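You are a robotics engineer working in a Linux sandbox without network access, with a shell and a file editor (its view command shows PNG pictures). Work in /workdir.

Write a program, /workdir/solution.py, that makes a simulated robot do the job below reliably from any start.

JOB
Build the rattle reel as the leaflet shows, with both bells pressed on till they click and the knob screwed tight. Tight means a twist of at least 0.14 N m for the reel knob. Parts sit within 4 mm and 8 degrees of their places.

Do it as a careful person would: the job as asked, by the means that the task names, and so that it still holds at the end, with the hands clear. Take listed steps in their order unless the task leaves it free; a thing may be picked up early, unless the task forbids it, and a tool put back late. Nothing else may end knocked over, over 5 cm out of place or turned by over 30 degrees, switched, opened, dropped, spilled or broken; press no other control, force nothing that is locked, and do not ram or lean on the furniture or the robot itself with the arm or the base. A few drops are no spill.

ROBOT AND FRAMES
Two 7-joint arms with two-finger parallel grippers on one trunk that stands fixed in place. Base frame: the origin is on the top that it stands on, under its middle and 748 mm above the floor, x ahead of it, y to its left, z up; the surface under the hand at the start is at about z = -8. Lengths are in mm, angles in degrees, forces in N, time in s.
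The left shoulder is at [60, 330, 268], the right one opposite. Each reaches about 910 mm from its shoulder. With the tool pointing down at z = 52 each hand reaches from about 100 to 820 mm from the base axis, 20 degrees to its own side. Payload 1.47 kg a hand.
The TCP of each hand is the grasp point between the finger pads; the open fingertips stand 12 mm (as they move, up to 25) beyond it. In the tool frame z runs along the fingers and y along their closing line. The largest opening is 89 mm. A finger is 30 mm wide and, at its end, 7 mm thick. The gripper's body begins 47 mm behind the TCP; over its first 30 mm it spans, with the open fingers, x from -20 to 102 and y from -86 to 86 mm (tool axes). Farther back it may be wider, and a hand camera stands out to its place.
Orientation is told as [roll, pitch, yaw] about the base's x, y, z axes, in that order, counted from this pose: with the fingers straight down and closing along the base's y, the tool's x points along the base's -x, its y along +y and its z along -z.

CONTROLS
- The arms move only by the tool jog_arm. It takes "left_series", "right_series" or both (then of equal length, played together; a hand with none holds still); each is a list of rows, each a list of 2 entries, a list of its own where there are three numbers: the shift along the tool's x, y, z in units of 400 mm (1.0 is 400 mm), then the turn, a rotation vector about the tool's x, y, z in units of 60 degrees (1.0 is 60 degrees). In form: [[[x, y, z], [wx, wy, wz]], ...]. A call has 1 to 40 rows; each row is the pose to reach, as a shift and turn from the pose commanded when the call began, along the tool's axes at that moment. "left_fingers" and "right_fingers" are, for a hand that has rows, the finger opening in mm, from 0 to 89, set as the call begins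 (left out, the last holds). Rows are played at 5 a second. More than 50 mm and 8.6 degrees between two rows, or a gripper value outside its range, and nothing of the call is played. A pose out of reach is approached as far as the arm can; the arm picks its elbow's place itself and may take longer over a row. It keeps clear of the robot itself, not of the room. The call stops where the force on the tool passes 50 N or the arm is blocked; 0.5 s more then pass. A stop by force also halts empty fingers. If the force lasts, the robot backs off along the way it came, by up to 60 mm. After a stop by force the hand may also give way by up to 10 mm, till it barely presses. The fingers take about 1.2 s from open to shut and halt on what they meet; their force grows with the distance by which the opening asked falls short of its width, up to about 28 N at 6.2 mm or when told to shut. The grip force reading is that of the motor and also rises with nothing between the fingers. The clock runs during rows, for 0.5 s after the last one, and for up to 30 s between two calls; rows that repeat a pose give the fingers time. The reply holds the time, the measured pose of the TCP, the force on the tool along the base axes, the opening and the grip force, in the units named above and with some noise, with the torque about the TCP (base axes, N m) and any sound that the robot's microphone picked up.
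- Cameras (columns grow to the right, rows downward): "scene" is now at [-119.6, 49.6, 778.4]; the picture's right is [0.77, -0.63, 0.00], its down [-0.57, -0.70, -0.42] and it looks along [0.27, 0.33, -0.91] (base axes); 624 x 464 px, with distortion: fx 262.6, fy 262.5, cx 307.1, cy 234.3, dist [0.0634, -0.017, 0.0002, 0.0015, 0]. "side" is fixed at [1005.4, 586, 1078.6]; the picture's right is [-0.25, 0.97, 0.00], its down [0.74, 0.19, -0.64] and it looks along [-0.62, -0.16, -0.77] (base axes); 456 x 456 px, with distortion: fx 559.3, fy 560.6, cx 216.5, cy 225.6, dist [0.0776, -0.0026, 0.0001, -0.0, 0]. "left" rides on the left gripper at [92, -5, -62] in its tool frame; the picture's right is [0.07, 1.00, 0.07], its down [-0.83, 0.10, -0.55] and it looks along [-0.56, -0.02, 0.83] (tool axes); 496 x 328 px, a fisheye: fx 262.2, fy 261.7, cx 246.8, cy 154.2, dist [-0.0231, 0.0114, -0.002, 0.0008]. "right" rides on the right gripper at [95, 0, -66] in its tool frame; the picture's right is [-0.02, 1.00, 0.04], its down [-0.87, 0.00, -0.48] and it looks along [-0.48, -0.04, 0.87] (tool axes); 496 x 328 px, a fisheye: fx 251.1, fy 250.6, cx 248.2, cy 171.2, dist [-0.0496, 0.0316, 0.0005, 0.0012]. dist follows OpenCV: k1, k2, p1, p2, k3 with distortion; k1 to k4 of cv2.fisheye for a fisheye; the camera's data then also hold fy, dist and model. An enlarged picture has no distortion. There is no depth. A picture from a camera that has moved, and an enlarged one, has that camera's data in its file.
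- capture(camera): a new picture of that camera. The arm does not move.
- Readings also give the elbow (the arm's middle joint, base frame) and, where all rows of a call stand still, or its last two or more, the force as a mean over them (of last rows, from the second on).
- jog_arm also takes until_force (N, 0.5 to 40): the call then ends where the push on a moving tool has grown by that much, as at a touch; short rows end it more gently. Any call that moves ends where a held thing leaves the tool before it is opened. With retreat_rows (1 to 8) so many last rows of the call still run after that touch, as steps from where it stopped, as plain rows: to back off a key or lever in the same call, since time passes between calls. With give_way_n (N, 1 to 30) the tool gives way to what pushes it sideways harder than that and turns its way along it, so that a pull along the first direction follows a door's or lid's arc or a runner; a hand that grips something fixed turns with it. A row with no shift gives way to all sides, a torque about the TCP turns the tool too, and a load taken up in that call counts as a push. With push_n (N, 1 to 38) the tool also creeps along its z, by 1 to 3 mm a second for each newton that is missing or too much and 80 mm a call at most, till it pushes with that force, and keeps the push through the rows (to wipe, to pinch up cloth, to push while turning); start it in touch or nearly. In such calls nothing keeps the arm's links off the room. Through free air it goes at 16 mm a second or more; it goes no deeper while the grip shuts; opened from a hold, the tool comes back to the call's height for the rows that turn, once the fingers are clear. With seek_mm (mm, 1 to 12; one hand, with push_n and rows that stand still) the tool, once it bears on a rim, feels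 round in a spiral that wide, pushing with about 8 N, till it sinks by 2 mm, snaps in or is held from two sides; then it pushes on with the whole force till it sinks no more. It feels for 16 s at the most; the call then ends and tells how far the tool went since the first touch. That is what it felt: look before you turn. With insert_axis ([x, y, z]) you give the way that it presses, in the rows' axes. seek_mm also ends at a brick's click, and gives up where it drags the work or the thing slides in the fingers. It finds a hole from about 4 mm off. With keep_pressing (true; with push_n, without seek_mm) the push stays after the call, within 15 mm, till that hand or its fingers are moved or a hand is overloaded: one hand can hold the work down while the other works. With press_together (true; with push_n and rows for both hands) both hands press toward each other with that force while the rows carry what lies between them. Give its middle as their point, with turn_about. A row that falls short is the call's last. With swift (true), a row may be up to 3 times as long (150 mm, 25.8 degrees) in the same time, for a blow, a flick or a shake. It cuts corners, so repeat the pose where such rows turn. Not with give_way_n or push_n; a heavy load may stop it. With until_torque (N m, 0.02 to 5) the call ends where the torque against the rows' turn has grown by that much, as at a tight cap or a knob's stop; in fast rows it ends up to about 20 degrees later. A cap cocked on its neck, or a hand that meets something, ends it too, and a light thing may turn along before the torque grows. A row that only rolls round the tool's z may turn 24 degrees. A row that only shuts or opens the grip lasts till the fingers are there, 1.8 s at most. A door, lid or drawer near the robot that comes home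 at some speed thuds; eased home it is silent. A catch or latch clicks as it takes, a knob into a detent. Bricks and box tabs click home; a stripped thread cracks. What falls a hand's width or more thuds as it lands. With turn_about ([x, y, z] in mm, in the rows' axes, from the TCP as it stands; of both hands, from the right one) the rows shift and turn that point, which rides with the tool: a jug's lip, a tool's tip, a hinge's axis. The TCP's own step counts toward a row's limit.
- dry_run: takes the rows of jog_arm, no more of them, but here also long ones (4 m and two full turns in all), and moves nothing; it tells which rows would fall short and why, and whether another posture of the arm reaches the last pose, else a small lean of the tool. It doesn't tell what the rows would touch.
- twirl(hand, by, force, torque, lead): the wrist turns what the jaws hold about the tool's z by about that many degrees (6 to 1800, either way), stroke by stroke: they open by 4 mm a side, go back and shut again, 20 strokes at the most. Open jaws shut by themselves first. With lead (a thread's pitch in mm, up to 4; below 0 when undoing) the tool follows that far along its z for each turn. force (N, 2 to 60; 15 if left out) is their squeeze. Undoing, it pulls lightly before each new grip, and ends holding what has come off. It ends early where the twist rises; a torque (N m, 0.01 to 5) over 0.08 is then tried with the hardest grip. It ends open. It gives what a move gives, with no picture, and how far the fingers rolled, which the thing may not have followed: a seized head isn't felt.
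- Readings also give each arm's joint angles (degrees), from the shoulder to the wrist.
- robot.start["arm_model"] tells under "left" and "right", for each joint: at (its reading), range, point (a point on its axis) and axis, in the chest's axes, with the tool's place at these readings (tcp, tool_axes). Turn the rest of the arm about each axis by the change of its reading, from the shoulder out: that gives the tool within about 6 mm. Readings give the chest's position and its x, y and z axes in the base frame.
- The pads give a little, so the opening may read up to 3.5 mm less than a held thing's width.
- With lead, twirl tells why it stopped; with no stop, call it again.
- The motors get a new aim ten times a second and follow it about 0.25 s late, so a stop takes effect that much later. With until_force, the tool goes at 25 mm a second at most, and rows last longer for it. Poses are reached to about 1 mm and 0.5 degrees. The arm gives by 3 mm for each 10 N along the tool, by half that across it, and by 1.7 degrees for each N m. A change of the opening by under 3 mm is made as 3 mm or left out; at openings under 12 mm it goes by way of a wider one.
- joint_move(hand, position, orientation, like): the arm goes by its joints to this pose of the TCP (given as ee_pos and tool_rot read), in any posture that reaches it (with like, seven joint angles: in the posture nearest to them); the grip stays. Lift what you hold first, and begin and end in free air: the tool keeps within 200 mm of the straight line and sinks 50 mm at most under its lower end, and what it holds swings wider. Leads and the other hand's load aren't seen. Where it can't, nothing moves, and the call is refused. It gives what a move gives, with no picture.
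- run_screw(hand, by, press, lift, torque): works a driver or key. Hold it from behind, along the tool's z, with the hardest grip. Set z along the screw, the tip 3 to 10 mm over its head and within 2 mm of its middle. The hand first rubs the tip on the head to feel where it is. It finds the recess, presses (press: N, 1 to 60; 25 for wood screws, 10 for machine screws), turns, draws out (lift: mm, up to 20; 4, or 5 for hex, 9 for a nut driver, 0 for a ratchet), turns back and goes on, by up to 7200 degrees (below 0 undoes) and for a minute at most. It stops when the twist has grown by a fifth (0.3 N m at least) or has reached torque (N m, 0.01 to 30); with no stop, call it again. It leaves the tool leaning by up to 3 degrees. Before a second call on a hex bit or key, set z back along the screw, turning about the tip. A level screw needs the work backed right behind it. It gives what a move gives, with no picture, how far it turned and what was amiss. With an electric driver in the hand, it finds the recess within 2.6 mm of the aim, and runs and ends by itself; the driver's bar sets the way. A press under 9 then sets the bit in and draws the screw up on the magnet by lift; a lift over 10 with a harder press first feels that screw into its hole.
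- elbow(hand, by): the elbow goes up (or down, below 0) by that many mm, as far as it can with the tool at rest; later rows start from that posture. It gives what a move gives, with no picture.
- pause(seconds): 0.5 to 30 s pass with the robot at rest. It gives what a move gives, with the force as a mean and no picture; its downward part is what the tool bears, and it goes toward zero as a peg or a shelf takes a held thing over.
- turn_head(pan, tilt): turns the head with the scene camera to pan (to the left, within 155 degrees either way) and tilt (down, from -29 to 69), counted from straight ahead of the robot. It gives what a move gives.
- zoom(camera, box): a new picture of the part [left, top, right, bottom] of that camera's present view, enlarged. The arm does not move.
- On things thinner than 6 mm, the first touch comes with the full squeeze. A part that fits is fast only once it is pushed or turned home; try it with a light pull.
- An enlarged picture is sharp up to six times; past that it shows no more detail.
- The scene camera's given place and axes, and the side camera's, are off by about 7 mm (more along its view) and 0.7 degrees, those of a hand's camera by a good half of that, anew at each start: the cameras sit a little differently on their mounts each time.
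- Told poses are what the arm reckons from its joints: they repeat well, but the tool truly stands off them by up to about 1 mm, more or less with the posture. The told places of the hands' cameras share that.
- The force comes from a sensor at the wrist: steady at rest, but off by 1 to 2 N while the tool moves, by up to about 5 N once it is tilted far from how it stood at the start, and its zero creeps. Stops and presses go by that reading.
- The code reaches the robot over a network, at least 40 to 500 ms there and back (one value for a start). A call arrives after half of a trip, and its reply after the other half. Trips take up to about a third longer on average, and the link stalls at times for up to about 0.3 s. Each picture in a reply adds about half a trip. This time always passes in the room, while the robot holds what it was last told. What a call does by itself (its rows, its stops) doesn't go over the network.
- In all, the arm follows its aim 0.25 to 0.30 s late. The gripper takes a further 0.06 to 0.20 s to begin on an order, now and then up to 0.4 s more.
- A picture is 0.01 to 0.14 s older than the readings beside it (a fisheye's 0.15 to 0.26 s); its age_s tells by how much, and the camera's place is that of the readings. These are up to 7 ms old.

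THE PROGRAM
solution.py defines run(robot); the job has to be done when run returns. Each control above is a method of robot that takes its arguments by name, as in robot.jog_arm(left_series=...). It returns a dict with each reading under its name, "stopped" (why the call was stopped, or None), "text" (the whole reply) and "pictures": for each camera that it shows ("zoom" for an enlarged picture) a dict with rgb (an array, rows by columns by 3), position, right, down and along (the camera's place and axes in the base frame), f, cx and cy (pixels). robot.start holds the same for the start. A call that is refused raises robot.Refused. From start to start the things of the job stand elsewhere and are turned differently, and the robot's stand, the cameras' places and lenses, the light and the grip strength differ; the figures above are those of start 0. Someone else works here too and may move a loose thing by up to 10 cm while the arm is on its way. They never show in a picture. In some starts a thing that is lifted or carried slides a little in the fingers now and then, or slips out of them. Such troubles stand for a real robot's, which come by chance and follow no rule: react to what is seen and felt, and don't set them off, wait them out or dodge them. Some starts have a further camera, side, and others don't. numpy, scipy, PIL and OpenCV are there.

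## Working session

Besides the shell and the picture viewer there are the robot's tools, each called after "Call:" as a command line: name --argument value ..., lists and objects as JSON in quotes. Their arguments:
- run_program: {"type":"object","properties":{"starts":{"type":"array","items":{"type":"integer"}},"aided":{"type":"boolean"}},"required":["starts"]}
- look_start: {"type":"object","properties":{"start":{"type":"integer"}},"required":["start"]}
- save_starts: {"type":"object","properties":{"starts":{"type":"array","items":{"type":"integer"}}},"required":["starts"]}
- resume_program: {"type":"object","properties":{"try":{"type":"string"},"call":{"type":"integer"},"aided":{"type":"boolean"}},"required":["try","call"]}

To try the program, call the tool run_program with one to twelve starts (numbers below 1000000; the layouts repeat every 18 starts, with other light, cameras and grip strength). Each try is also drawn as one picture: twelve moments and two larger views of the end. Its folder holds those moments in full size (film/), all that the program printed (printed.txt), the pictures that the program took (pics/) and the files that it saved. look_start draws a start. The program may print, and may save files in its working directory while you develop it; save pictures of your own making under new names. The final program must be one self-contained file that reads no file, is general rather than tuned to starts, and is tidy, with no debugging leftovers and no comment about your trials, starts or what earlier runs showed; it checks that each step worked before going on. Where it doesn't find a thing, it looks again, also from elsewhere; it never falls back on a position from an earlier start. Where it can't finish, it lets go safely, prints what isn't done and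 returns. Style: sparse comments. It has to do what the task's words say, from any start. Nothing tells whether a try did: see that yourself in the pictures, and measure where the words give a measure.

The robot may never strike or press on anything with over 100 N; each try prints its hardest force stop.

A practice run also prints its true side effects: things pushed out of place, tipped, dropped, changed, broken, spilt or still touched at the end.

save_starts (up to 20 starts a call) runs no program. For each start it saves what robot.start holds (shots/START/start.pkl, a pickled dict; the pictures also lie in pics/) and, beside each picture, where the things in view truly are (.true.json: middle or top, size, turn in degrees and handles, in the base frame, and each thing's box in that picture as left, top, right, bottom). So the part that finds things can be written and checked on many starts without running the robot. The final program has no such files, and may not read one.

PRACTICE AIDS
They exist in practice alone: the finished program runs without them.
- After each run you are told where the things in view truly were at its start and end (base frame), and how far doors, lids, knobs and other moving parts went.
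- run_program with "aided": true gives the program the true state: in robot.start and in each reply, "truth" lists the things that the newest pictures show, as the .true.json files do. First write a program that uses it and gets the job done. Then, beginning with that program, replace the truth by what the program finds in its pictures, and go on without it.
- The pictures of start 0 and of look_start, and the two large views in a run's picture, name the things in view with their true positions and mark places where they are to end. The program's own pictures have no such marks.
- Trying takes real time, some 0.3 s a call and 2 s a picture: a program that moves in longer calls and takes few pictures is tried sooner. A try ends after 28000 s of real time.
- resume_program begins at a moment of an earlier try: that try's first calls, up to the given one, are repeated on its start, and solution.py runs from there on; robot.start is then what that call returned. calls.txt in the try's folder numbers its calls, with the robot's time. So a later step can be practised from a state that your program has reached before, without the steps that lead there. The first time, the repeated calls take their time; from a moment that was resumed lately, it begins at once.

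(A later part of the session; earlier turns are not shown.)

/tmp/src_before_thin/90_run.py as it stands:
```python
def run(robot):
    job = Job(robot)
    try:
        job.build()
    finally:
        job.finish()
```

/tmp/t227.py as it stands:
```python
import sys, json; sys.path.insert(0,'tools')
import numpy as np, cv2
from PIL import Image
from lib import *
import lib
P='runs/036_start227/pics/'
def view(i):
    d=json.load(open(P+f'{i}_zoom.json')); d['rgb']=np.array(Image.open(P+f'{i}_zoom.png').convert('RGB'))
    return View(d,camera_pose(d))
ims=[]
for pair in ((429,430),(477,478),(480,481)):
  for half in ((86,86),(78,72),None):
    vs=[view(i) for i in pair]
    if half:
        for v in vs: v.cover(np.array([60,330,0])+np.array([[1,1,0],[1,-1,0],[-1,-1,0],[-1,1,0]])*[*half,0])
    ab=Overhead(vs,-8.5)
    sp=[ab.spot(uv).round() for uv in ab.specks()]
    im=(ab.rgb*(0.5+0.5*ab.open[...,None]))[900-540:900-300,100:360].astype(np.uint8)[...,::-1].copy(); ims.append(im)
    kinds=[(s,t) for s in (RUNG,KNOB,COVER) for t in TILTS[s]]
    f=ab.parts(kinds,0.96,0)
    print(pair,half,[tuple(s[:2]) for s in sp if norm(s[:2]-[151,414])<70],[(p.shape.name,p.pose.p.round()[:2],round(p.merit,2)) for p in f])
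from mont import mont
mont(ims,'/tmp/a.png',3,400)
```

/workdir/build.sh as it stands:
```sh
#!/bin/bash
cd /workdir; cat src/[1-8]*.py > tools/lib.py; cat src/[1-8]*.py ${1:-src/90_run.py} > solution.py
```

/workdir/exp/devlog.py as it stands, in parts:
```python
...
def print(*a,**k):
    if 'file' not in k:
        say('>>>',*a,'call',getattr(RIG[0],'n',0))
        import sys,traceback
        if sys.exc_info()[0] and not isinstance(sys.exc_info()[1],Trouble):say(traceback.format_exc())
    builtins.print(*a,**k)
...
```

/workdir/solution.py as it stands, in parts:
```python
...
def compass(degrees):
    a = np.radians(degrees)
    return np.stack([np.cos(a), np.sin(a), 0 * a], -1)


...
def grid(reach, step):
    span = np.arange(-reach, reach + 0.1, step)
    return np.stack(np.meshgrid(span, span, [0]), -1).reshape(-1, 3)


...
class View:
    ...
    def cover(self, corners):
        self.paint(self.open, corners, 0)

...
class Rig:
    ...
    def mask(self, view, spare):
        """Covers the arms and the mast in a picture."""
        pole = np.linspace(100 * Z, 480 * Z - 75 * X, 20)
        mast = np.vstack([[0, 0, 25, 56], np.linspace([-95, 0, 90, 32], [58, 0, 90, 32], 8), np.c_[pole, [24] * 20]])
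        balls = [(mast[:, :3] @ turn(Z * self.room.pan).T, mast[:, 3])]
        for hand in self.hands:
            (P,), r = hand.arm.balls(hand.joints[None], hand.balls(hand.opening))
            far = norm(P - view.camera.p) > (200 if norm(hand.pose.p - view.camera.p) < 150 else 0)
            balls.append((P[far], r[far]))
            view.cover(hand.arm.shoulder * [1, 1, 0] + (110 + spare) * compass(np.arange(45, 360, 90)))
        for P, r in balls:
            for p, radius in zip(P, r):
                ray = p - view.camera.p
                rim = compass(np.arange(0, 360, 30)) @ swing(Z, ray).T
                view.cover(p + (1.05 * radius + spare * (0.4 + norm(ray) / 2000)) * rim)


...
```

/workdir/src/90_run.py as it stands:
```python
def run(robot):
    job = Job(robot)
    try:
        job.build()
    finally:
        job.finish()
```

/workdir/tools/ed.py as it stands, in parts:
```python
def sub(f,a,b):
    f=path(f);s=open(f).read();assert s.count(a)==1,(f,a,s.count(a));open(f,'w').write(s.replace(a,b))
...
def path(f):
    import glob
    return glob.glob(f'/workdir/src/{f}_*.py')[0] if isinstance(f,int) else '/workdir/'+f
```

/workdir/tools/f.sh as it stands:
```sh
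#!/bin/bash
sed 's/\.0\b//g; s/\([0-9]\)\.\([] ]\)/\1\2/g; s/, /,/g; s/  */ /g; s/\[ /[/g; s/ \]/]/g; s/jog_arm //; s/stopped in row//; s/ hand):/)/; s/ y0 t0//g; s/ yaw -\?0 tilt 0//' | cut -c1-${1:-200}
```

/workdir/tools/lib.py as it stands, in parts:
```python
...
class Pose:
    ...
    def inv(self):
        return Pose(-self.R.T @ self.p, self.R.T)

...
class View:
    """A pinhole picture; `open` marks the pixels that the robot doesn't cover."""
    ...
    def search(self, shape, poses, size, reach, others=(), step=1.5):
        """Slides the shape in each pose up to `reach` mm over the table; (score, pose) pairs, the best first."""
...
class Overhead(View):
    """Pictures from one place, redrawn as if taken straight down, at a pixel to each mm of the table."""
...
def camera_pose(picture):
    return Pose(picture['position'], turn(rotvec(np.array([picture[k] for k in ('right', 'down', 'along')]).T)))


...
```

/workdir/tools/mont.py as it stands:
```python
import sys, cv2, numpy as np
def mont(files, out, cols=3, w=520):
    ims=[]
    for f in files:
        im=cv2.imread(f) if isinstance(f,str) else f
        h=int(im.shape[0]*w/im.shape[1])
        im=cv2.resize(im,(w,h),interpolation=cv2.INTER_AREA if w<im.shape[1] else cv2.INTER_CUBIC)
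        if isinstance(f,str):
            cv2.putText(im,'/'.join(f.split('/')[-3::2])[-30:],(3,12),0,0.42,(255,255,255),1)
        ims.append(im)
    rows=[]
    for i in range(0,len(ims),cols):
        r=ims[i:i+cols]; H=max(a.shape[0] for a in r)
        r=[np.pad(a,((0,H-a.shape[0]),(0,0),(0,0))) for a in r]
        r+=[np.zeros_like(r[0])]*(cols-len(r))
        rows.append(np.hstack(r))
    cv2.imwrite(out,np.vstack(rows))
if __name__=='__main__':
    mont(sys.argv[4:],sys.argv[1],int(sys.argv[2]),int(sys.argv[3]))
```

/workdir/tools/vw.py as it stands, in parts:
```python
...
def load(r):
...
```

View /tmp/a.png

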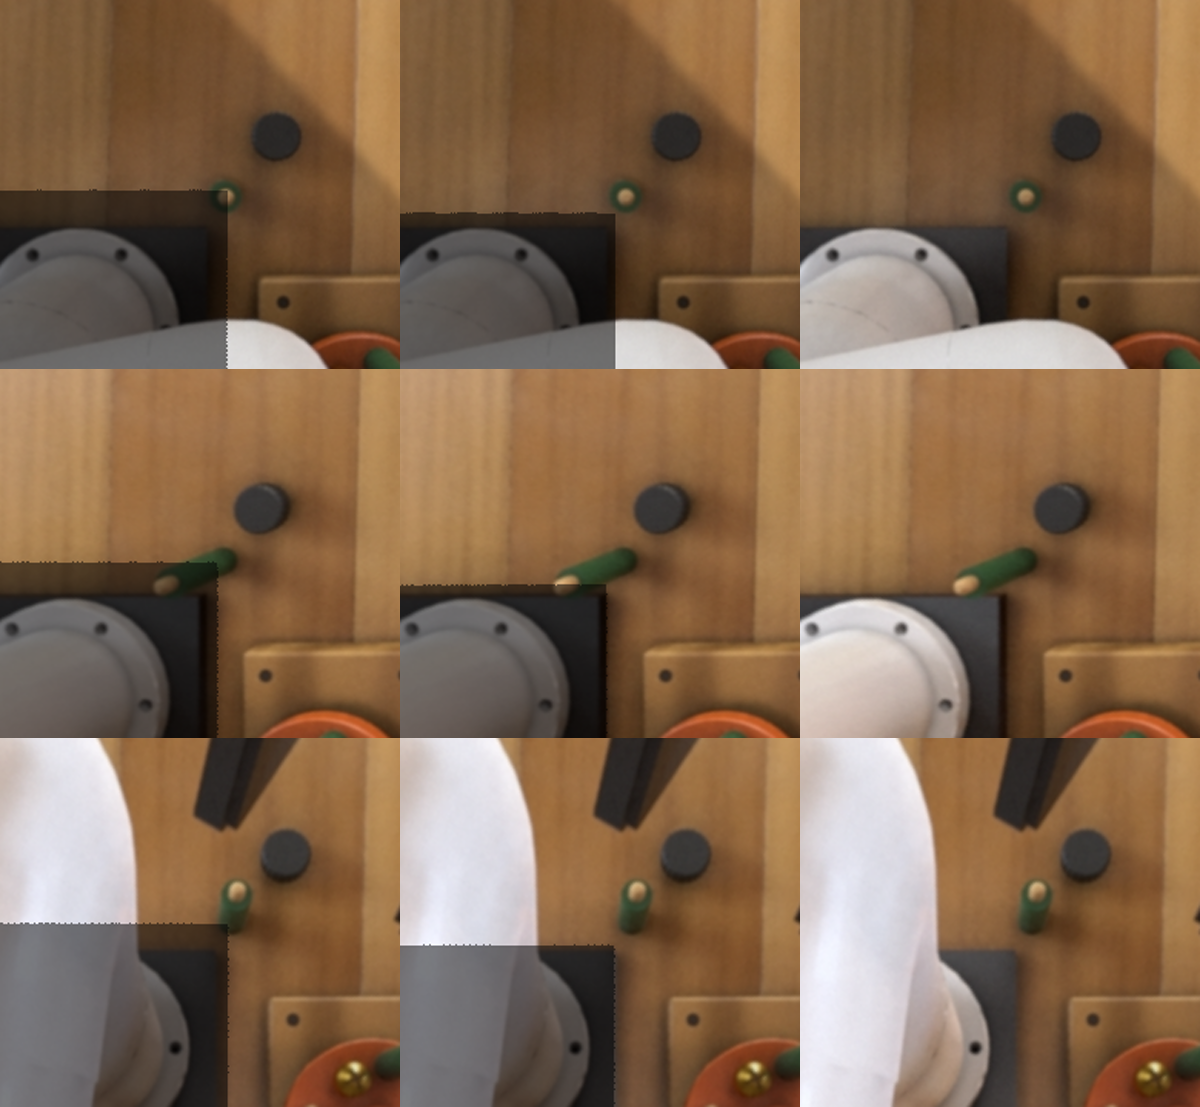

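```bash
cd /workdir && cat tools/ed.py; grep -n "110 + spare" src/*.py; python - <<'E'
import sys; sys.path.insert(0,'tools')
from ed import sub
sub(60,"""            view.cover(hand.arm.shoulder * [1, 1, 0] + (110 + spare) * compass(np.arange(45, 360, 90)))
""","""        for foot in self.room.feet:
            view.cover(foot + grid(1, 2) * np.add((66, 59, 0), 1.1 * spare))
""")
E
./build.sh; sed -n '/def mask/,/^class Hand/p' solution.py; sed -n 1,80p tools/fake.py
```

```text
def sub(f,a,b):
    f=path(f);s=open(f).read();assert s.count(a)==1,(f,a,s.count(a));open(f,'w').write(s.replace(a,b))
def between(f,a,b,new):
    f=path(f);s=open(f).read();i=s.index(a);j=s.index(b,i) if b else len(s);open(f,'w').write(s[:i]+new+s[j:])
def path(f):
    import glob
    return glob.glob(f'/workdir/src/{f}_*.py')[0] if isinstance(f,int) else '/workdir/'+f
src/60_hand.py:65:            view.cover(hand.arm.shoulder * [1, 1, 0] + (110 + spare) * compass(np.arange(45, 360, 90)))
    def mask(self, view, spare):
        """Covers the arms and the mast in a picture."""
        pole = np.linspace(100 * Z, 480 * Z - 75 * X, 20)
        mast = np.vstack([[0, 0, 25, 56], np.linspace([-95, 0, 90, 32], [58, 0, 90, 32], 8), np.c_[pole, [24] * 20]])
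        balls = [(mast[:, :3] @ turn(Z * self.room.pan).T, mast[:, 3])]
        for hand in self.hands:
            (P,), r = hand.arm.balls(hand.joints[None], hand.balls(hand.opening))
            far = norm(P - view.camera.p) > (200 if norm(hand.pose.p - view.camera.p) < 150 else 0)
            balls.append((P[far], r[far]))
        for foot in self.room.feet:
            view.cover(foot + grid(1, 2) * np.add((66, 59, 0), 1.1 * spare))
        for P, r in balls:
            for p, radius in zip(P, r):
                ray = p - view.camera.p
                rim = compass(np.arange(0, 360, 30)) @ swing(Z, ray).T
                view.cover(p + (1.05 * radius + spare * (0.4 + norm(ray) / 2000)) * rim)


class Hand:
"""kinematic dry run of the planner: fake.py 'layouts' [shuffle seed] [v]"""
import os;os.environ['OMP_NUM_THREADS']=os.environ['OPENBLAS_NUM_THREADS']='1'
import sys;sys.path.insert(0,'/workdir/tools')
from data import *
import lib,time,traceback
class Sim:
    Refused=KeyError
    def __init__(s,n):s.start=start(n);s.log=[]
    def rep(s,h,q,op=None):
        p=h.arm.pose(q);r={'stopped':None,'text':'',h.side+'_joint angles':list(q),h.side+'_ee_pos':list(p.p),h.side+'_tool_rot':Rotation.from_matrix(p.R@DOWN).as_euler('xyz',degrees=True)}
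        if op is not None:r[h.side+'_opening']=op if op else s.w
        return r
    def joint_move(s,hand,like,**k):return s.rep(s.rig.hands[hand=='right'],like)
    def jog_arm(s,**k):
        h=s.rig.hands['right_series' in k];q=h.joints;bad=None
        for p,w in k[h.side+'_series']:
            (n,),(ok,)=h.arm.solve([h.aim@Pose(np.array(p)*400,turn(np.array(w)*60))],[q])
            if not ok or abs(n-q).max()>60:bad='short';s.log.append('SHORT@'+[f.name for f in traceback.extract_stack() if f.name not in('jog','line','shift','call','jog_arm')][-1]);break
            q=n
        return dict(s.rep(h,q,k.get(h.side+'_fingers')),stopped=bad)
def one(a):
    n,seed=a;sim=Sim(n);job=Job(sim);sim.rig=job.rig;sg=job.sight;room=job.room;T=true_room(n);T.feet=room.feet;rng=np.random.default_rng(seed*100+n);log=sim.log
    lib.print=lambda *a:log.append('!'+' '.join(map(str,a)))
    if seed>=100:
        for p in T.parts:p.pose=p.pose.turned(turn(Z*rng.normal()*2),T.middle(p))+3*(seed//100)*compass(seed%100*90+20)+np.r_[rng.normal(size=2),0]
    elif seed:
        for p in T.parts:
            if p.shape is PLATE and rng.random()<.6:continue
            for _ in range(50):
                spot=T.spot(T.middle(p))+compass(rng.uniform(0,360))*rng.uniform(30,100)
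                tilt=round(p.pose.tilt) if rng.random()<.75 else rng.choice(TILTS[p.shape])
                new=p.shape.rests(tilt,spot,T.size)[0].turned(turn(Z*rng.uniform(0,360)),spot)
                if min(d.min() for d in T.distances(new(p.shape.hull()),[p]))>25 and spot[0]>30 and min(norm(spot[:2]-[60,y]) for y in(330,-330))>120+p.shape.radius:p.pose=new;break
    def survey():
        for h in job.rig.hands:h.park()
        room.parts[:]=T.parts;room.leaflets=T.leaflets;room.size=T.size;room.table=T.table;sg.cells[:]=0
        for t in truth(n):
            if t['name'].startswith('decoy'):sg.cells[norm(sg.places-t['centre'][:2])<45]=1
        sg.index_clutter()
        for p in room.parts:p.merit=.8
    def cal(h,g):
        k=0
        for d,l,a,i in itertools.chain(PLATE_VIEWS,(v for v in SPARE_VIEWS if k<6)):
            c,q=sg.viewpoints(h,g(30*Z),(d,d+50),(l,l/2+10),a,i)
            if h.visit(c,q) is not None:k+=1
        h.reluctance+=10
        if k<4:raise Trouble('calib')
        h.calibrated=True;sg.move_plate(g);sg.stands.append(g.p);log.append(f'cal{h.side[0]}{k}')
    def insp(h,p):p.merit=1;sg.stands.append(p.pose.p)
    sg.survey=survey;sg.calibrate=cal;sg.secure_plate=lambda:cal(sg.approach(sg.plate.pose(30*Z),(430,360)),sg.plate.pose);sg.inspect=insp
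    sg.watch_load=sg.watch_reel=sg.scout=lambda *a:None;sg.check_seat=lambda p,*a:setattr(p,'merit',1)
    job.press=job.start_thread=job.screw=lambda *a:True
    _r=job.reach_over
    def ro(p,o):
        r=_r(p,o);log.append('+'+p.shape.name[:2]+r[0].side[0].upper());return r
    job.reach_over=ro
    _p=job.pick
    def pick(p):
        sim.w=room.width(p.part.shape,p.hold)-.8;t=p.part.pose@p.hold
        log.append(f"{p.part.shape.name[:2]}{'~' if p.places else ''}{p.hand.side[0].upper()}{np.degrees(np.arcsin(t.R[2,0])):.0f}:{p.cost:.0f}".replace('-0:','0:'));_p(p)
    _a=job.advance
    def adv(s):
        if time.process_time()-t>100 or sum(x[0]=='!' for x in log)>3:raise TimeoutError
        _a(s)
    job.advance=adv
    job.pick=pick;t=time.process_time()
    try:job.build()
    except TimeoutError:log.append('TIMEOUT');pickle.dump([(p.shape.name,p.pose.p,p.pose.R,p.fitted) for p in room.parts],open(f'/tmp/stuck{n}_{seed}.pkl','wb'))
    except Exception:log.append(traceback.format_exc()[-300:])
    out=[x for i,x in enumerate(log) if not i or x!=log[i-1] or x[0]!='!']
    print(n,seed,'%.0fs'%(time.process_time()-t),'OK' if not job.missing() else'FAIL',' '.join(out)[:900],flush=True)
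if __name__=='__main__':
    from multiprocessing import Pool
    with Pool(2) as P:P.map(one,[(n,s) for s in(eval(sys.argv[2]) if len(sys.argv)>2 else[0]) for n in eval(sys.argv[1])],1)
```

```bash
cd /workdir && cat > /tmp/tfoot.py <<'E'
import sys, json, glob; sys.path.insert(0,'tools')
import numpy as np, cv2
from PIL import Image
from lib import *
from mont import mont
ims=[]
for run in sorted(glob.glob('runs/03[356]_*')):
    got={}
    for f in sorted(glob.glob(run+'/pics/*_zoom.json')):
        d=json.load(open(f))
        scene=d['position'][2]>720 and d['position'][0]<0
        if d['f']>420 and not scene: continue
        for y in (330,-330):
            if (scene,y) in got or sum(k[0]==scene for k in got)>=1: continue
            c=camera_pose(d); q=c.inv(np.array([130,y,0.])); uv=q[:2]/q[2]*d['f']+[d['cx'],d['cy']]
            im=Image.open(f[:-4]+'png')
            if q[2]>0 and 50<uv[0]<im.size[0]-50 and 50<uv[1]<im.size[1]-50:
                d['rgb']=np.array(im.convert('RGB')); v=View(d,c)
                v.cover(np.array([60,y,0])+grid(1,2)*np.add((66,59,0),1.1*(22 if scene else 12)))
                ab=Overhead([v],-6)
                o=(ab.open>0).astype(np.uint8); e=cv2.morphologyEx(o,cv2.MORPH_GRADIENT,np.ones((2,2)))
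                rgb=ab.rgb.copy(); rgb[e>0]=(0,255,255)
                ims.append(rgb[900-y-120:900-y+120,50:290].astype(np.uint8)[...,::-1].copy()); got[scene,y]=1
mont(ims,'/tmp/a.png',8,200); print(len(ims))
E
python /tmp/tfoot.py
```

```text
48
```

View /tmp/a.png

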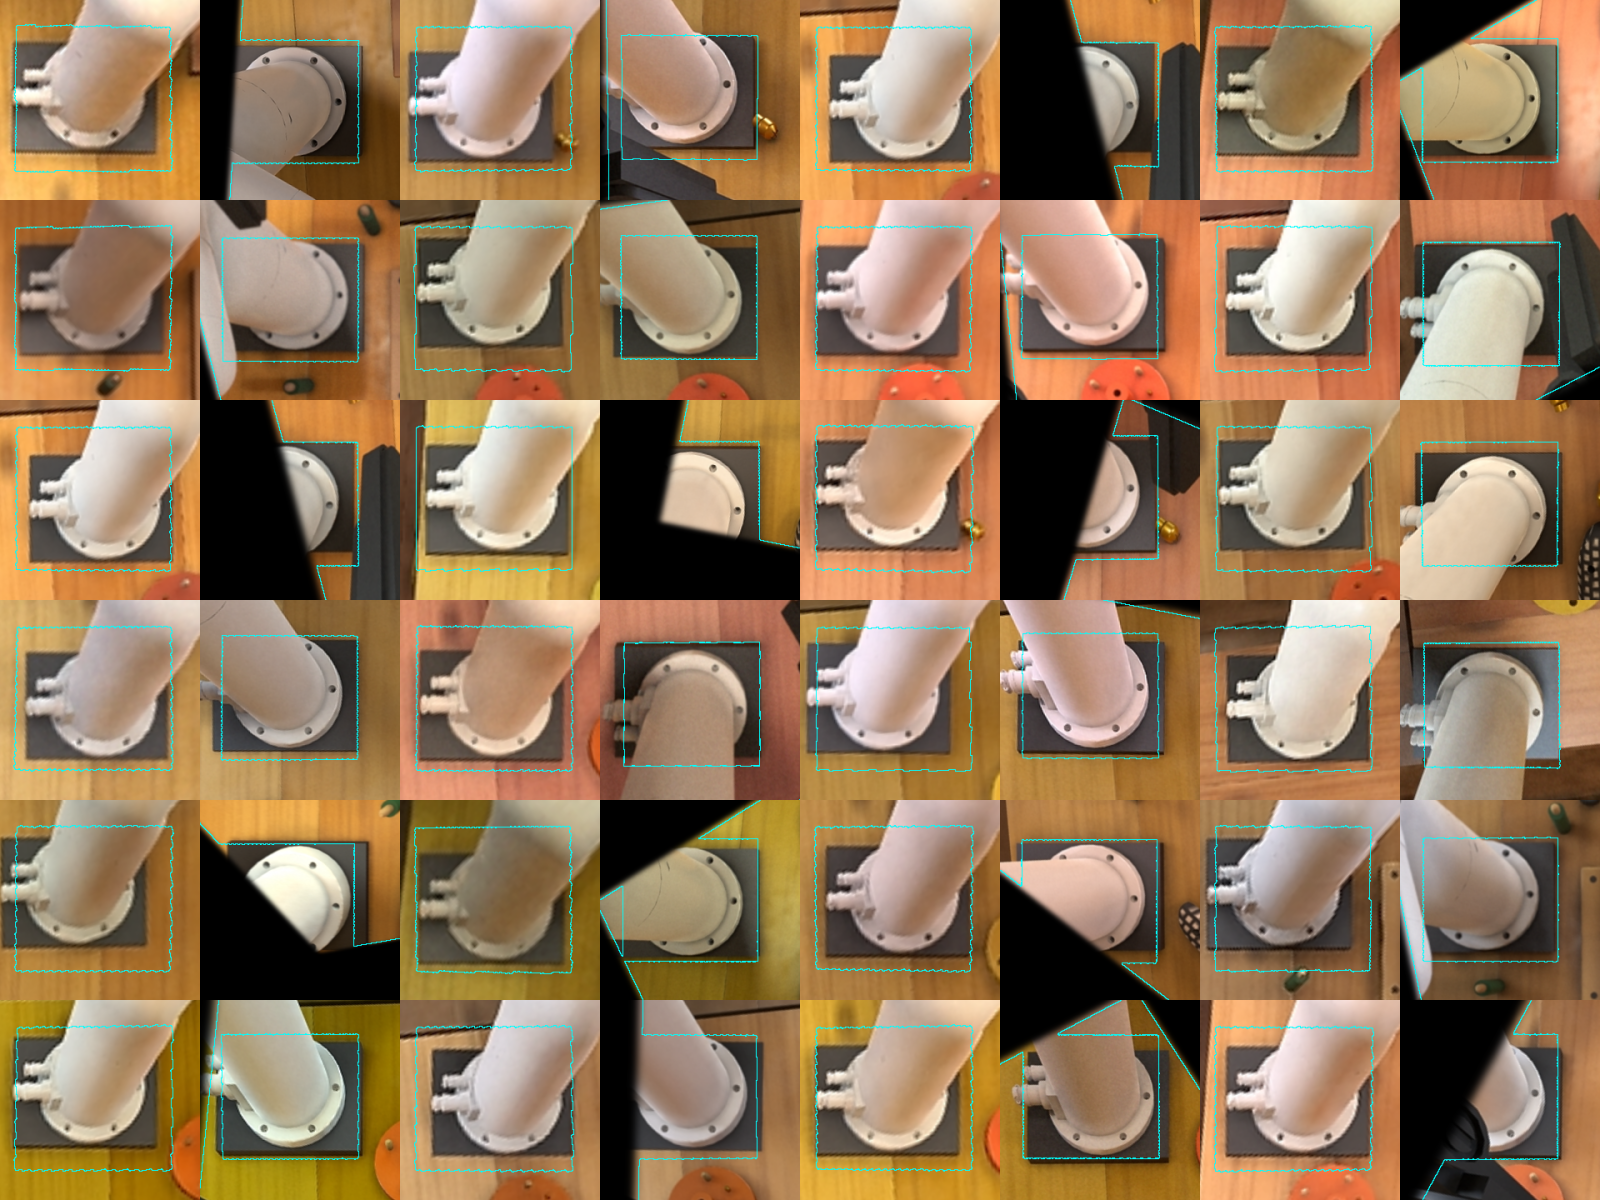

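```bash
cd /workdir && python - <<'E'
import sys; sys.path.insert(0,'tools')
from ed import sub
sub(60,"np.add((66, 59, 0), 1.1 * spare))","np.add((74, 60, 0), spare))")
E
./build.sh; cat tools/odd.sh; grep -n -i "bell" runs/035_start166/out.txt | cut -c1-170 | head -70
```

```text
#!/bin/bash
# unusual lines of a dev log
for r in "$@"; do echo "== $r"; grep -E ">>>|CHANGED|seek_mm|REFUSED|POSTURE|dismiss|lose|slide False|press False|start_thread False|true_up|tighten|Traceback|Error|heard|until_force': 5|until_force': 6|blocked|short" runs/$r/out.txt | sed 's/ prior.* \(CHANGED \)now/ \1/' | tools/f.sh ${W:-170}; done
1:[14] scan v 0 wall[255. -25.]t0 0.81; cove[340. 339.]t0 0.81; pegg[157. 200.]t0 0.79; rung[ 342. -119.]t0 0.76; rung[347. -73.]t0 0.78; rung[ 357. -201.]t0 0.76; rung[ 
7:[111] scan v 13 cove[334. 330.]t0 0.75; spac[ 5. 83.]t0 0.83; rung[ 231. -219.]t0 0.77; rung[ 346. -204.]t0 0.79; rung[ 331. -122.]t0 0.73; knob[ 77. -71.]t0 0.61; rung
9:[139] scan v 17 cove[333. 330.]t0 0.70; pegg[152. 196.]t0 0.65; spac[ 5. 83.]t0 1.00; spac[-24. 302.]t90 0.52; rung[ 231. -219.]t0 0.77; rung[ 346. -204.]t0 0.79; rung[
30:[314] inspect v 33 bell [ 145.3 -209.2   10.4] yaw -71.3 tilt 94.0 moved [-0.2 -0.1] be0.78  ERR[0.  0.3 0.4] y180 t94
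31:[318] inspect v 34 bell [ 194.  -294.9   10.4] yaw 91.3 tilt 94.0 moved [ 0.8 -3.3] be0.75  ERR[ 0.3 -0.1  0.4] y-180 t94
32:[318] PICK bell lay right cost 13.9 lean -30 [ 78. -28.   3. 165. -13.  70. -21.] call 131
33:[330] inspect v 35 bell [ 145.  -209.3   10.4] yaw -71.5 tilt 94.0 moved [-0.2 -0.1] be0.74  ERR[-0.2  0.2  0.4] y179 t94
34:[341] load v 36 bell shift [ 1.   0.1 -0.5] turn [-0.   7.5 -0.1] 0.67 20.1 prior  ERR[-0.1 -0.1 -0.5] y175 t94 now  ERR[-0.1 -0.1 -0.5] y175 t94
35:[351] load v 37 bell shift [ 0.8  0.3 -0.2] turn [-0.   6.8 -0.1] 0.73 20.1 prior  ERR[-0.6  0.1  0.3] y0 t0 now  ERR[-0.6  0.1  0.3] y0 t0
36:[365] PICK bell fit right cost 3.8 lean 0 [ 84.   7.   0. 130.  -0.  43. -31.] call 148
37:[372] inspect v 38 bell [110.3 119.4  -1.4] yaw 0.0 tilt 0.0 moved [-0.5 -0.6] be0.73  ERR[ 0.3 -0.6 -0.2] y0 t0
38:[384] load v 39 bell shift [ 0.5 -0.  -0.4] turn [-0.  -1.6 -0. ] 0.67 20.8 prior  ERR[-0.7  0.2  0.2] y0 t0 now  ERR[-0.7  0.2  0.2] y0 t0
39:[389] load v 40 bell shift [ 0.7 -0.   0.3] turn [-0.  -2.1 -0. ] 0.68 20.8 prior  ERR[-0.6 -0.2 -0.3] y0 t0 now  ERR[-0.6 -0.2 -0.3] y0 t0
43:[414] seated v 42 bell 0.70 dz 0.7  ERR[ 0.1 -0.5 -1.9] y0 t0
49:[448] seated v 44 bell 0.66 dz -0.3  ERR[ 0.2 -0.7 -0.6] y0 t0
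50:[452] PICK bell lay right cost 19.4 lean -25 [  6. -35.  -0. 168.   2.  71.   4.] call 194
51:[468] inspect v 45 bell [ 194.4 -295.    10.4] yaw 90.8 tilt 94.0 moved [ 0.3 -0. ] be0.66  ERR[ 0.6 -0.1  0.4] y180 t94
52:[478] load v 46 bell shift [-0.4  0.3  0.8] turn [-0.  -0.   0.2] 0.78 26.7 prior  ERR[ 0.4 -0.1 -0.7] y178 t94 now  ERR[ 0.4 -0.1 -0.7] y178 t94
53:[487] load v 47 bell shift [-0.5  0.3  1.1] turn [-0.5  7.6  2.5] 0.70 26.4 prior  ERR[ 0.  -0.3 -0.9] y-174 t92 now  ERR[ 0.  -0.3 -0.9] y-174 t92
55:[501] PICK bell lay right cost 10.7 lean -42 [74. 38. -1. 88. 19. 93. 22.] call 212
56:[508] inspect v 48 bell [102.2 111.7  10.4] yaw -135.9 tilt 94.0 moved [0.8 0.8] be0.77  ERR[-0.4 -0.2  0.4] y-98 t94
57:[523] load v 49 bell shift [-0.7 -0.1  1.2] turn [0.  0.7 0. ] 0.70 20.5 prior  ERR[-0.1  0.1 -0.6] y-98 t94 now  ERR[-0.1  0.1 -0.6] y-98 t94
59:[538] >>> Setback: the bell is not in the fingers call 228
60:[540] seek bell [103.5 110.9  -1.4] yaw 0.0 tilt 0.0
63:[555] scan v 53 bell[656. 200.]t138 0.53; cove[333. 329.]t0 0.78; knob[ 72. -72.]t0 0.77; spac[-24. 302.]t90 0.52; rung[ 231. -219.]t0 0.77; rung[ 346. -204.]t0 0.79; 
64:[570] dismiss v 56 bell [657.7 191.4  21. ] yaw -76.7 tilt 138.0 be0.23  ERR[430.6 202.9 -42.8] y0 t0
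65:[570] seek bell [657.7 191.4  21. ] yaw -76.7 tilt 138.0
68:[576] >>> Setback: the bell is not where it seemed to be call 242
69:[590] scan v 60 bell[ 251. -618.]t0 0.64; cove[333. 329.]t0 0.78; knob[ 72. -72.]t0 0.77; spac[-24. 302.]t90 0.52; rung[ 231. -219.]t0 0.77; rung[ 346. -204.]t0 0.79; 
70:[601] dismiss v 63 bell [ 251.2 -618.5   -1.4] yaw -0.0 tilt 0.0 be0.28  ERR[  26.2 -615.5  -42.2] y0 t0
71:[601] seek bell [ 251.2 -618.5   -1.4] yaw -0.0 tilt 0.0
74:[605] >>> Setback: the bell is not where it seemed to be call 251
77:[645] scan v 73 cove[333. 330.]t0 0.74; bell[ 40. 204.]t75 0.88; rung[ 331. -123.]t0 0.76; rung[ 345. -204.]t0 0.72; rung[ 231. -219.]t0 0.74; knob[ 71. -72.]t0 0.74; 
78:[655] inspect v 76 bell [ 50.7 211.8  10.4] yaw 36.6 tilt 94.0 moved [-0.  -0.4] be0.78  ERR[ 0.2 -0.   0.4] y84 t94
82:[701] PICK bell lay left cost 14.1 lean -42 [ 82. -24.  44. 161.   0.  76. -25.] call 285
84:[701] PICK bell lay left cost 15.4 lean -36 [121. -26.   2. 165. -11.  75. -15.] call 285
85:[717] inspect v 83 bell [ 50.5 212.   10.4] yaw 36.0 tilt 94.0 moved [-0.3  0.3] be0.69  ERR[-0.1  0.2  0.4] y83 t94
86:[728] load v 84 bell shift [-0.9  0.5  1.6] turn [-0.   1.3 -0.5] 0.73 20.5 prior  ERR[ 0.2 -0.1 -0.7] y82 t94 now  ERR[ 0.2 -0.1 -0.7] y82 t94
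88:[740] >>> Setback: the bell is not in the fingers call 301
89:[742] seek bell [363.1 509.8  -1.4] yaw 0.0 tilt 0.0
90:[744] scan v 85 cove[334. 330.]t0 0.81; bell[122. 227.]t94 0.84; rung[ 331. -123.]t0 0.76; rung[ 345. -204.]t0 0.72; rung[ 231. -219.]t0 0.74; knob[ 71. -72.]t0 0.74; 
92:[756] inspect v 88 bell [122.1 239.2  10.4] yaw 83.7 tilt 94.0 moved [-1.3 -0.6] be0.79  ERR[0.6 0.1 0.4] y-98 t94
93:[756] PICK bell lay left cost 13.6 lean -42 [ 79. -18.   2. 161. -10.  78. -10.] call 307
94:[765] inspect v 89 bell [121.4 238.8  10.4] yaw 83.4 tilt 94.0 moved [-0.8 -0.4] be0.81  ERR[-0.2 -0.3  0.4] y-99 t94
95:[776] load v 90 bell shift [-1.2  0.3  2.3] turn [ 0.  -0.2  0.3] 0.70 20.5 prior  ERR[-0.1  0.1 -0.5] y-99 t94 now  ERR[-0.1  0.1 -0.5] y-99 t94
96:[785] load v 91 bell shift [-1.1  0.7  1.5] turn [0.  0.3 0.1] 0.75 20.5 prior  ERR[-0.5 -0.1 -0.4] y0 t0 now  ERR[-0.5 -0.1 -0.4] y0 t0
98:[798] PICK bell fit left cost 4.1 lean 0 [ 42. -32.  -0. 167.  -0.  44.  -8.] call 324
99:[806] inspect v 92 bell [255.5 156.1  -1.4] yaw 0.0 tilt 0.0 moved [0.8 0. ] be0.76  ERR[-0.5 -0.9 -0.2] y0 t0
100:[818] load v 93 bell shift [-0.4  1.   0.7] turn [-0.1 -0.7 -0. ] 0.66 20.5 prior  ERR[ 0.3 -0.7  0.2] y0 t0 now  ERR[ 0.3 -0.7  0.2] y0 t0
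101:[825] load v 94 bell shift [-0.6  0.2  0.1] turn [ 0.1 -0.6  0. ] 0.70 20.5 prior  ERR[-0.1  0.5  0.4] y0 t0 now  ERR[-0.1  0.5  0.4] y0 t0
105:[850] seated v 96 bell 0.62 dz 1.2  ERR[-0.4 -0.1 -2.1] y0 t0
111:[880] seated v 98 bell 0.61 dz -0.3  ERR[-0.8 -0.  -1. ] y0 t0
222:[1475] >>> The reel is built: both bells clicked and the knob is tight. call 648
```

```bash
cd /workdir && grep -n -i "bell" runs/035_start148/out.txt | cut -c1-170 | head -30; sed -i 's/for half in ((86,86),(78,72),None)/for half in ((86,86),(86,72))/' /tmp/t227.py; python /tmp/t227.py | sed 's/np.float64//g'
```

```text
1:[13] scan v 0 wall[263. -38.]t0 0.77; pegg[167. 186.]t0 0.77; cove[348. 321.]t0 0.77; rung[ 365. -215.]t0 0.75; rung[ 349. -133.]t0 0.76; rung[ 248. -230.]t0 0.75; rung
7:[97] scan v 13 pegg[153. 197.]t0 0.71; cove[335. 332.]t0 0.64; knob[ 71. -70.]t0 0.79; rung[ 230. -218.]t0 0.73; rung[ 345. -204.]t0 0.76; rung[ 330. -122.]t0 0.73; bel
9:[120] scan v 17 cove[332. 328.]t0 0.64; spac[ 5. 84.]t0 1.00; pegg[153. 197.]t0 0.71; knob[ 71. -70.]t0 0.79; rung[ 230. -218.]t0 0.73; rung[ 345. -204.]t0 0.76; rung[ 
14:[156] scan v 21 rung[ 331. -125.]t0 0.67; rung[ 345. -206.]t0 0.72; knob[ 70. -73.]t0 0.76; rung[ 230. -221.]t0 0.76; spac[99. 86.]t0 0.73; rung[336. -79.]t0 0.59; bel
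33:[279] inspect v 34 bell [ 145.1 -208.9   10.6] yaw -71.5 tilt 94.0 moved [ 3.4 -3.9] be0.75  ERR[-0.1  0.6  0.7] y179 t94
34:[283] inspect v 35 bell [ 194.  -294.3   10.6] yaw 91.0 tilt 94.0 moved [2.1 2.4] be0.75  ERR[0.2 0.5 0.7] y-180 t94
35:[283] PICK bell lay right cost 13.9 lean -30 [ 78. -28.   3. 165. -13.  70. -21.] call 124
36:[293] inspect v 36 bell [ 145.2 -209.4   10.6] yaw -71.5 tilt 94.0 moved [ 0.1 -0.5] be0.74  ERR[-0.   0.1  0.7] y179 t94
37:[305] load v 37 bell shift [-0.8  0.4  1. ] turn [0.  0.1 0.1] 0.65 20.5 prior  ERR[-0.3 -0.1 -0.6] y178 t94 now  ERR[-0.3 -0.1 -0.6] y178 t94
38:[313] load v 38 bell shift [-0.8  0.   1.1] turn [0.  0.  0.2] 0.71 20.5 prior  ERR[-0.1 -0.1 -1. ] y0 t0 now  ERR[-0.1 -0.1 -1. ] y0 t0
39:[326] PICK bell fit right cost 3.6 lean 0 [ 83.   9.   0. 127.  -0.  44. -47.] call 142
40:[333] inspect v 39 bell [120.1 132.   -1.1] yaw -140.0 tilt 0.0 moved [-0.3 -1.2] be0.68  ERR[ 1.1 -0.   0. ] y0 t0
41:[345] load v 40 bell shift [-0.2  0.6  0.2] turn [-0.1 -0.9 -0. ] 0.68 20.8 prior  ERR[-0.8  0.2 -0. ] y0 t0 now  ERR[-0.8  0.2 -0. ] y0 t0
42:[350] load v 41 bell shift [ 0.2  0.6 -0. ] turn [-0.1 -1.6 -0. ] 0.66 20.8 prior  ERR[-0.2 -0.8 -0.5] y0 t0 now  ERR[-0.2 -0.8 -0.5] y0 t0
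46:[370] seated v 43 bell 0.73 dz 0.8  ERR[-0.2  0.1 -1.5] y0 t0
52:[401] seated v 45 bell 0.72 dz -0.2  ERR[ 0.4 -0.3 -0.4] y0 t0
56:[450] PICK bell lay left cost 27.9 lean 0 [78. 43. -0. 76. -0. 61. 79.] call 204
57:[464] inspect v 52 bell [ 194.5 -295.1   10.6] yaw 91.5 tilt 94.0 moved [ 0.6 -0.8] be0.67  ERR[ 0.8 -0.3  0.7] y-180 t94
58:[475] load v 53 bell shift [-0.9  0.4  0.5] turn [-0.3  7.7  1.2] 0.66 26.2 prior  ERR[ 0.9 -0.7 -0.7] y-180 t93 now  ERR[ 0.9 -0.7 -0.7] y-180 t93
59:[480] load v 54 bell shift [-1.3  0.9  0.7] turn [-0.2  7.5  1.4] 0.76 26.2 prior  ERR[ 0.9 -0.3  0.2] y179 t93 now  ERR[ 0.9 -0.3  0.2] y179 t93
61:[492] PICK bell lay left cost 13.8 lean -42 [ 37.  14.   1. 124.  -5.  84.  -5.] call 220
62:[499] inspect v 55 bell [289.1 174.2  10.6] yaw 136.3 tilt 94.0 moved [-1.9 -4.1] be0.73  ERR[0.6 0.1 0.7] y-100 t94
63:[510] load v 56 bell shift [-1.4 -0.1  2.2] turn [-0.   0.3 -0.3] 0.72 20.5 prior  ERR[-0.2 -0.6 -0.7] y-99 t94 now  ERR[-0.2 -0.6 -0.7] y-99 t94
64:[517] load v 57 bell shift [-0.8  0.2  2.2] turn [-0.   0.2 -0. ] 0.74 20.5 prior  ERR[-0.6 -0.1 -1.3] y0 t0 now  ERR[-0.6 -0.1 -1.3] y0 t0
66:[529] PICK bell fit left cost 3.7 lean 0 [ 38.  -7.  -0. 146.   0.  40. -92.] call 237
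67:[533] inspect v 58 bell [355.1  97.4  -1.1] yaw -100.0 tilt 0.0 moved [0.7 0.2] be0.69  ERR[0.1 0.4 0. ] y0 t0
68:[546] load v 59 bell shift [-0.6  0.2  0.5] turn [ 0.   0.2 -0. ] 0.68 20.8 prior  ERR[-1.  -0.4 -0. ] y0 t0 now  ERR[-1.  -0.4 -0. ] y0 t0
69:[553] load v 60 bell shift [-0.8 -0.  -0.1] turn [ 0.  -0.4  0. ] 0.67 20.5 prior  ERR[ 0.9 -0.3  0.8] y0 t0 now  ERR[ 0.9 -0.3  0.8] y0 t0
73:[576] seated v 62 bell 0.66 dz 0.8  ERR[-0.1  1.2 -1.8] y0 t0
79:[609] seated v 64 bell 0.65 dz -0.1  ERR[-0.1  0.2 -0.8] y0 t0
(429, 430) (86, 86) [((178.0), (450.0)), ((156.0), (414.0))] [('cover disc', array([111., 658.]), (0.56)), ('knob', array([177., 450.]), (0.82)), ('rung', array([144., 414.]), (0.64))]
(429, 430) (86, 72) [((178.0), (450.0)), ((156.0), (412.0))] [('cover disc', array([111., 658.]), (0.56)), ('knob', array([177., 450.]), (0.82)), ('rung', array([144., 414.]), (0.69))]
(477, 478) (86, 86) [((176.0), (448.0)), ((148.0), (414.0))] [('cover disc', array([116., 658.]), (0.55)), ('knob', array([178., 453.]), (0.78))]
(477, 478) (86, 72) [((142.0), (414.0)), ((176.0), (448.0))] [('cover disc', array([116., 658.]), (0.55)), ('rung', array([144., 415.]), (0.65)), ('knob', array([178., 453.]), (0.78))]
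(480, 481) (86, 86) [((184.0), (456.0)), ((154.0), (424.0))] [('knob', array([183., 457.]), (0.69)), ('rung', array([150., 422.]), (0.7))]
(480, 481) (86, 72) [((184.0), (456.0)), ((152.0), (422.0))] [('knob', array([183., 457.]), (0.69)), ('rung', array([150., 422.]), (0.71))]
```

```bash
cd /workdir && sed -n '55,60p;82,89p' runs/035_start166/out.txt | cut -c1-420; python - <<'E'
import glob,re,collections
tot=collections.Counter();sl=collections.Counter()
for f in sorted(glob.glob('runs/*/out.txt')):
    if int(f[5:8])<20: continue
    last=None;lt=None
    for l in open(f):
        m=re.search(r'\[(\d+)\] PICK (\w+).* (lay|fit) (\w+) cost \S+ lean (\S+)',l)
        if m: last=(m[2],m[3],'lean' if abs(float(m[5]))>10 else 'straight');info=m[5];loads=0
        if ' load v ' in l and last:
            if not loads: tot[last]+=1
            loads+=1;ll=l
        if 'not in the fingers' in l:
            sl[last]+=1;print(f[5:-8],last,info,loads,l.strip()[:8])
for k in sorted(tot):print(k,tot[k],sl[k])
E
```

```text
[501] PICK bell lay right cost 10.7 lean -42 [74. 38. -1. 88. 19. 93. 22.] call 212
[508] inspect v 48 bell [102.2 111.7  10.4] yaw -135.9 tilt 94.0 moved [0.8 0.8] be0.77  ERR[-0.4 -0.2  0.4] y-98 t94
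[523] load v 49 bell shift [-0.7 -0.1  1.2] turn [0.  0.7 0. ] 0.70 20.5 prior  ERR[-0.1  0.1 -0.6] y-98 t94 now  ERR[-0.1  0.1 -0.6] y-98 t94
[534]   #227 joint_move {'hand': 'right'} heard: thud | stopped (right hand): the held thing left the tool [127.4, 127.3, 117.2] F [0.8, -0.7, -2.1] T [-0.06, 0.16, -0.05]
[538] >>> Setback: the bell is not in the fingers call 228
[540] seek bell [103.5 110.9  -1.4] yaw 0.0 tilt 0.0
[701] PICK bell lay left cost 14.1 lean -42 [ 82. -24.  44. 161.   0.  76. -25.] call 285
[701] >>> Setback: no free way for the arm call 285
[701] PICK bell lay left cost 15.4 lean -36 [121. -26.   2. 165. -11.  75. -15.] call 285
[717] inspect v 83 bell [ 50.5 212.   10.4] yaw 36.0 tilt 94.0 moved [-0.3  0.3] be0.69  ERR[-0.1  0.2  0.4] y83 t94
[728] load v 84 bell shift [-0.9  0.5  1.6] turn [-0.   1.3 -0.5] 0.73 20.5 prior  ERR[ 0.2 -0.1 -0.7] y82 t94 now  ERR[ 0.2 -0.1 -0.7] y82 t94
[738]   #300 joint_move {'hand': 'left'} heard: thud, thud, thud | stopped (left hand): the held thing left the tool [241.0, 177.4, 360.7] F [-0.1, 0.2, -0.2] T [-0.03, -0.01, -0.01]
[740] >>> Setback: the bell is not in the fingers call 301
[742] seek bell [363.1 509.8  -1.4] yaw 0.0 tilt 0.0
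020_start43 ('spacer', 'fit', 'lean') 38 1 [138] >>
020_start43 ('pegged', 'fit', 'lean') 38 1 [240] >>
020_start43 ('bell', 'lay', 'lean') -30 0 [478] >>
020_start43 ('bell', 'lay', 'lean') -36 1 [531] >>
020_start43 ('rung', 'fit', 'straight') 0 1 [938] >>
020_start43 ('cover', 'fit', 'straight') 0 1 [1142] >
020_start44 ('spacer', 'fit', 'lean') 38 1 [122] >>
020_start44 ('pegged', 'fit', 'lean') 38 1 [212] >>
020_start46 ('spacer', 'fit', 'lean') 38 0 [94] >>>
020_start46 ('spacer', 'fit', 'lean') 38 1 [130] >>
020_start46 ('pegged', 'fit', 'lean') 38 1 [214] >>
020_start46 ('bell', 'lay', 'lean') -42 1 [308] >>
020_start46 ('rung', 'fit', 'straight') 0 1 [648] >>
020_start46 ('cover', 'fit', 'straight') 0 1 [904] >>
020_start46 ('knob', 'fit', 'straight') 0 1 [982] >>
020_start48 ('spacer', 'fit', 'lean') 38 1 [111] >>
020_start48 ('pegged', 'fit', 'lean') 38 1 [374] >>
020_start48 ('bell', 'lay', 'lean') -42 1 [482] >>
020_start50 ('spacer', 'fit', 'lean') 38 1 [114] >>
020_start50 ('pegged', 'fit', 'lean') 38 1 [206] >>
020_start50 ('bell', 'lay', 'lean') -36 1 [337] >>
020_start71 ('spacer', 'fit', 'lean') 38 1 [107] >>
020_start71 ('pegged', 'fit', 'lean') 38 1 [181] >>
020_start71 ('bell', 'lay', 'lean') -25 1 [327] >>
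020_start71 ('rung', 'fit', 'straight') 0 1 [630] >>
020_start71 ('cover', 'lay', 'lean') -25 1 [849] >>
020_start71 ('knob', 'fit', 'straight') 0 1 [956] >>
021_start64 ('pegged', 'fit', 'lean') 38 1 [161] >>
022_start108 ('spacer', 'fit', 'lean') 38 1 [105] >>
022_start108 ('pegged', 'fit', 'lean') 38 1 [188] >>
022_start108 ('bell', 'lay', 'lean') -30 1 [394] >>
022_start110 ('spacer', 'fit', 'lean') 38 1 [126] >>
022_start110 ('pegged', 'fit', 'lean') 38 1 [298] >>
022_start110 ('bell', 'lay', 'lean') -42 1 [547] >>
022_start111 ('spacer', 'fit', 'lean') 38 1 [126] >>
022_start111 ('pegged', 'fit', 'lean') 38 1 [227] >>
022_start111 ('bell', 'lay', 'lean') 56 1 [365] >>
022_start112 ('spacer', 'lay', 'lean') -25 1 [164] >>
022_start112 ('pegged', 'fit', 'lean') 38 1 [281] >>
022_start112 ('bell', 'lay', 'lean') -30 1 [486] >>
022_start112 ('bell', 'lay', 'lean') -42 2 [716] >>
022_start113 ('spacer', 'fit', 'lean') 38 1 [121] >>
022_start113 ('pegged', 'fit', 'lean') 38 1 [438] >>
022_start113 ('bell', 'lay', 'straight') 0 1 [562] >>
022_start113 ('rung', 'fit', 'straight') 0 1 [1080] >
022_start113 ('cover', 'lay', 'lean') -25 1 [1313] >
022_start113 ('knob', 'fit', 'straight') 0 1 [1441] >
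022_start43 ('spacer', 'fit', 'lean') 38 1 [143] >>
022_start43 ('pegged', 'fit', 'lean') 38 1 [243] >>
022_start43 ('bell', 'lay', 'lean') -30 1 [498] >>
022_start43 ('rung', 'fit', 'straight') 0 1 [812] >>
022_start43 ('cover', 'fit', 'straight') 0 1 [1108] >
022_start43 ('knob', 'fit', 'straight') 0 1 [1202] >
022_start44 ('spacer', 'fit', 'lean') 38 1 [116] >>
022_start44 ('pegged', 'fit', 'lean') 38 1 [211] >>
024_start220 ('bell', 'lay', 'lean') -30 0 [280] >>
028_start117 ('spacer', 'fit', 'lean') 38 1 [98] >>>
028_start119 ('bell', 'fit', 'straight') 0 0 [270] >>
028_start124 ('knob', 'fit', 'straight') 0 0 [789] >>
028_start125 ('bell', 'lay', 'lean') -42 1 [577] >>
033_start148 ('spacer', 'lay', 'lean') -25 0 [153] >>
033_start153 ('pegged', 'fit', 'lean') 38 1 [167] >>
033_start153 ('pegged', 'fit', 'lean') 38 0 [190] >>
033_start155 ('bell', 'lay', 'lean') -42 1 [242] >>
033_start155 ('cover', 'fit', 'straight') 0 1 [942] >>
035_start148 ('spacer', 'lay', 'lean') -25 0 [147] >>
035_start166 ('bell', 'lay', 'lean') -42 1 [538] >>
035_start166 ('bell', 'lay', 'lean') -36 1 [740] >>
035_start176 ('pegged', 'fit', 'lean') 38 0 [193] >>
035_start176 ('pegged', 'fit', 'lean') 38 1 [221] >>
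('bell', 'fit', 'straight') 86 1
('bell', 'lay', 'lean') 118 17
('bell', 'lay', 'straight') 23 1
('cover', 'fit', 'straight') 42 4
('cover', 'lay', 'lean') 8 2
('knob', 'fit', 'straight') 40 5
('knob', 'lay', 'lean') 6 0
('pegged', 'fit', 'lean') 67 18
('rung', 'fit', 'straight') 161 5
('rung', 'lay', 'lean') 20 0
('spacer', 'fit', 'lean') 65 14
('spacer', 'lay', 'lean') 6 3
('spacer', 'lay', 'straight') 1 0
```

```bash
cd /workdir && python - <<'E'
import glob,re,collections
tot=collections.Counter();sl=collections.Counter()
for f in sorted(glob.glob('runs/*/out.txt')):
    n=int(f[5:8])
    if n in(20,22) or n<14: continue
    last=None
    for l in open(f):
        m=re.search(r'\[(\d+)\] PICK (\w+).* (lay|fit) (\w+) cost \S+ lean (\S+)',l)
        if m: last=(m[2],m[3],m[5].replace('-0','0'));loads=0
        if ' load v ' in l and last:
            if not loads: tot[last]+=1
            loads+=1
        if 'not in the fingers' in l and last and loads:
            sl[last]+=1;print(f[5:-8],last,end='; ')
print()
for k in sorted(tot):print(k,tot[k],sl[k])
E
sed -n '10,13p' runs/035_start148/out.txt | cut -c1-250
```

```text
014_start23 ('bell', 'lay', '-42'); 017_start37 ('bell', 'lay', '-30'); 017_start45 ('cover', 'lay', '-25'); 017_start52 ('bell', 'lay', '-42'); 021_start64 ('pegged', 'fit', '38'); 028_start117 ('spacer', 'fit', '38'); 028_start125 ('bell', 'lay', '-42'); 033_start153 ('pegged', 'fit', '38'); 033_start155 ('bell', 'lay', '-42'); 033_start155 ('cover', 'fit', '0'); 035_start166 ('bell', 'lay', '-42'); 035_start166 ('bell', 'lay', '-36'); 035_start176 ('pegged', 'fit', '38'); 
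('bell', 'fit', '0') 118 0
('bell', 'lay', '-22') 1 0
('bell', 'lay', '-25') 18 0
('bell', 'lay', '-30') 17 1
('bell', 'lay', '-36') 13 1
('bell', 'lay', '-42') 77 5
('bell', 'lay', '0') 23 0
('bell', 'lay', '28') 3 0
('bell', 'lay', '56') 5 0
('bell', 'lay', '64') 1 0
('cover', 'fit', '0') 49 1
('cover', 'fit', '1') 1 0
('cover', 'lay', '-25') 6 1
('knob', 'fit', '0') 48 0
('knob', 'lay', '-25') 4 0
('pegged', 'fit', '38') 64 3
('rung', 'fit', '0') 197 0
('rung', 'lay', '-25') 12 0
('rung', 'lay', '28') 3 0
('spacer', 'fit', '38') 60 1
('spacer', 'lay', '-25') 4 0
[120] PICK spacer lay right cost 10.8 lean -25 [ 56.  28.  47. 110. -19.  77.  13.] call 48
[137] inspect v 20 spacer [ 5.  82.7 -1.1] yaw 0.0 tilt 0.0 moved [ 0.5 -1.1] sp0.85  ERR[ 1.  -0.3 -0.2] y0 t0
[147] >>> Setback: the spacer is not in the fingers call 56
[150] seek spacer [ 4.8 82.7 -1.1] yaw 0.0 tilt 0.0
```

```bash
cd /workdir && ./build.sh && cp solution.py /tmp/final_v3.py && diff /tmp/final_v2.py solution.py
```

```text
790c790,791
<             view.cover(hand.arm.shoulder * [1, 1, 0] + (110 + spare) * compass(np.arange(45, 360, 90)))
---
>         for foot in self.room.feet:
>             view.cover(foot + grid(1, 2) * np.add((74, 60, 0), spare))
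```

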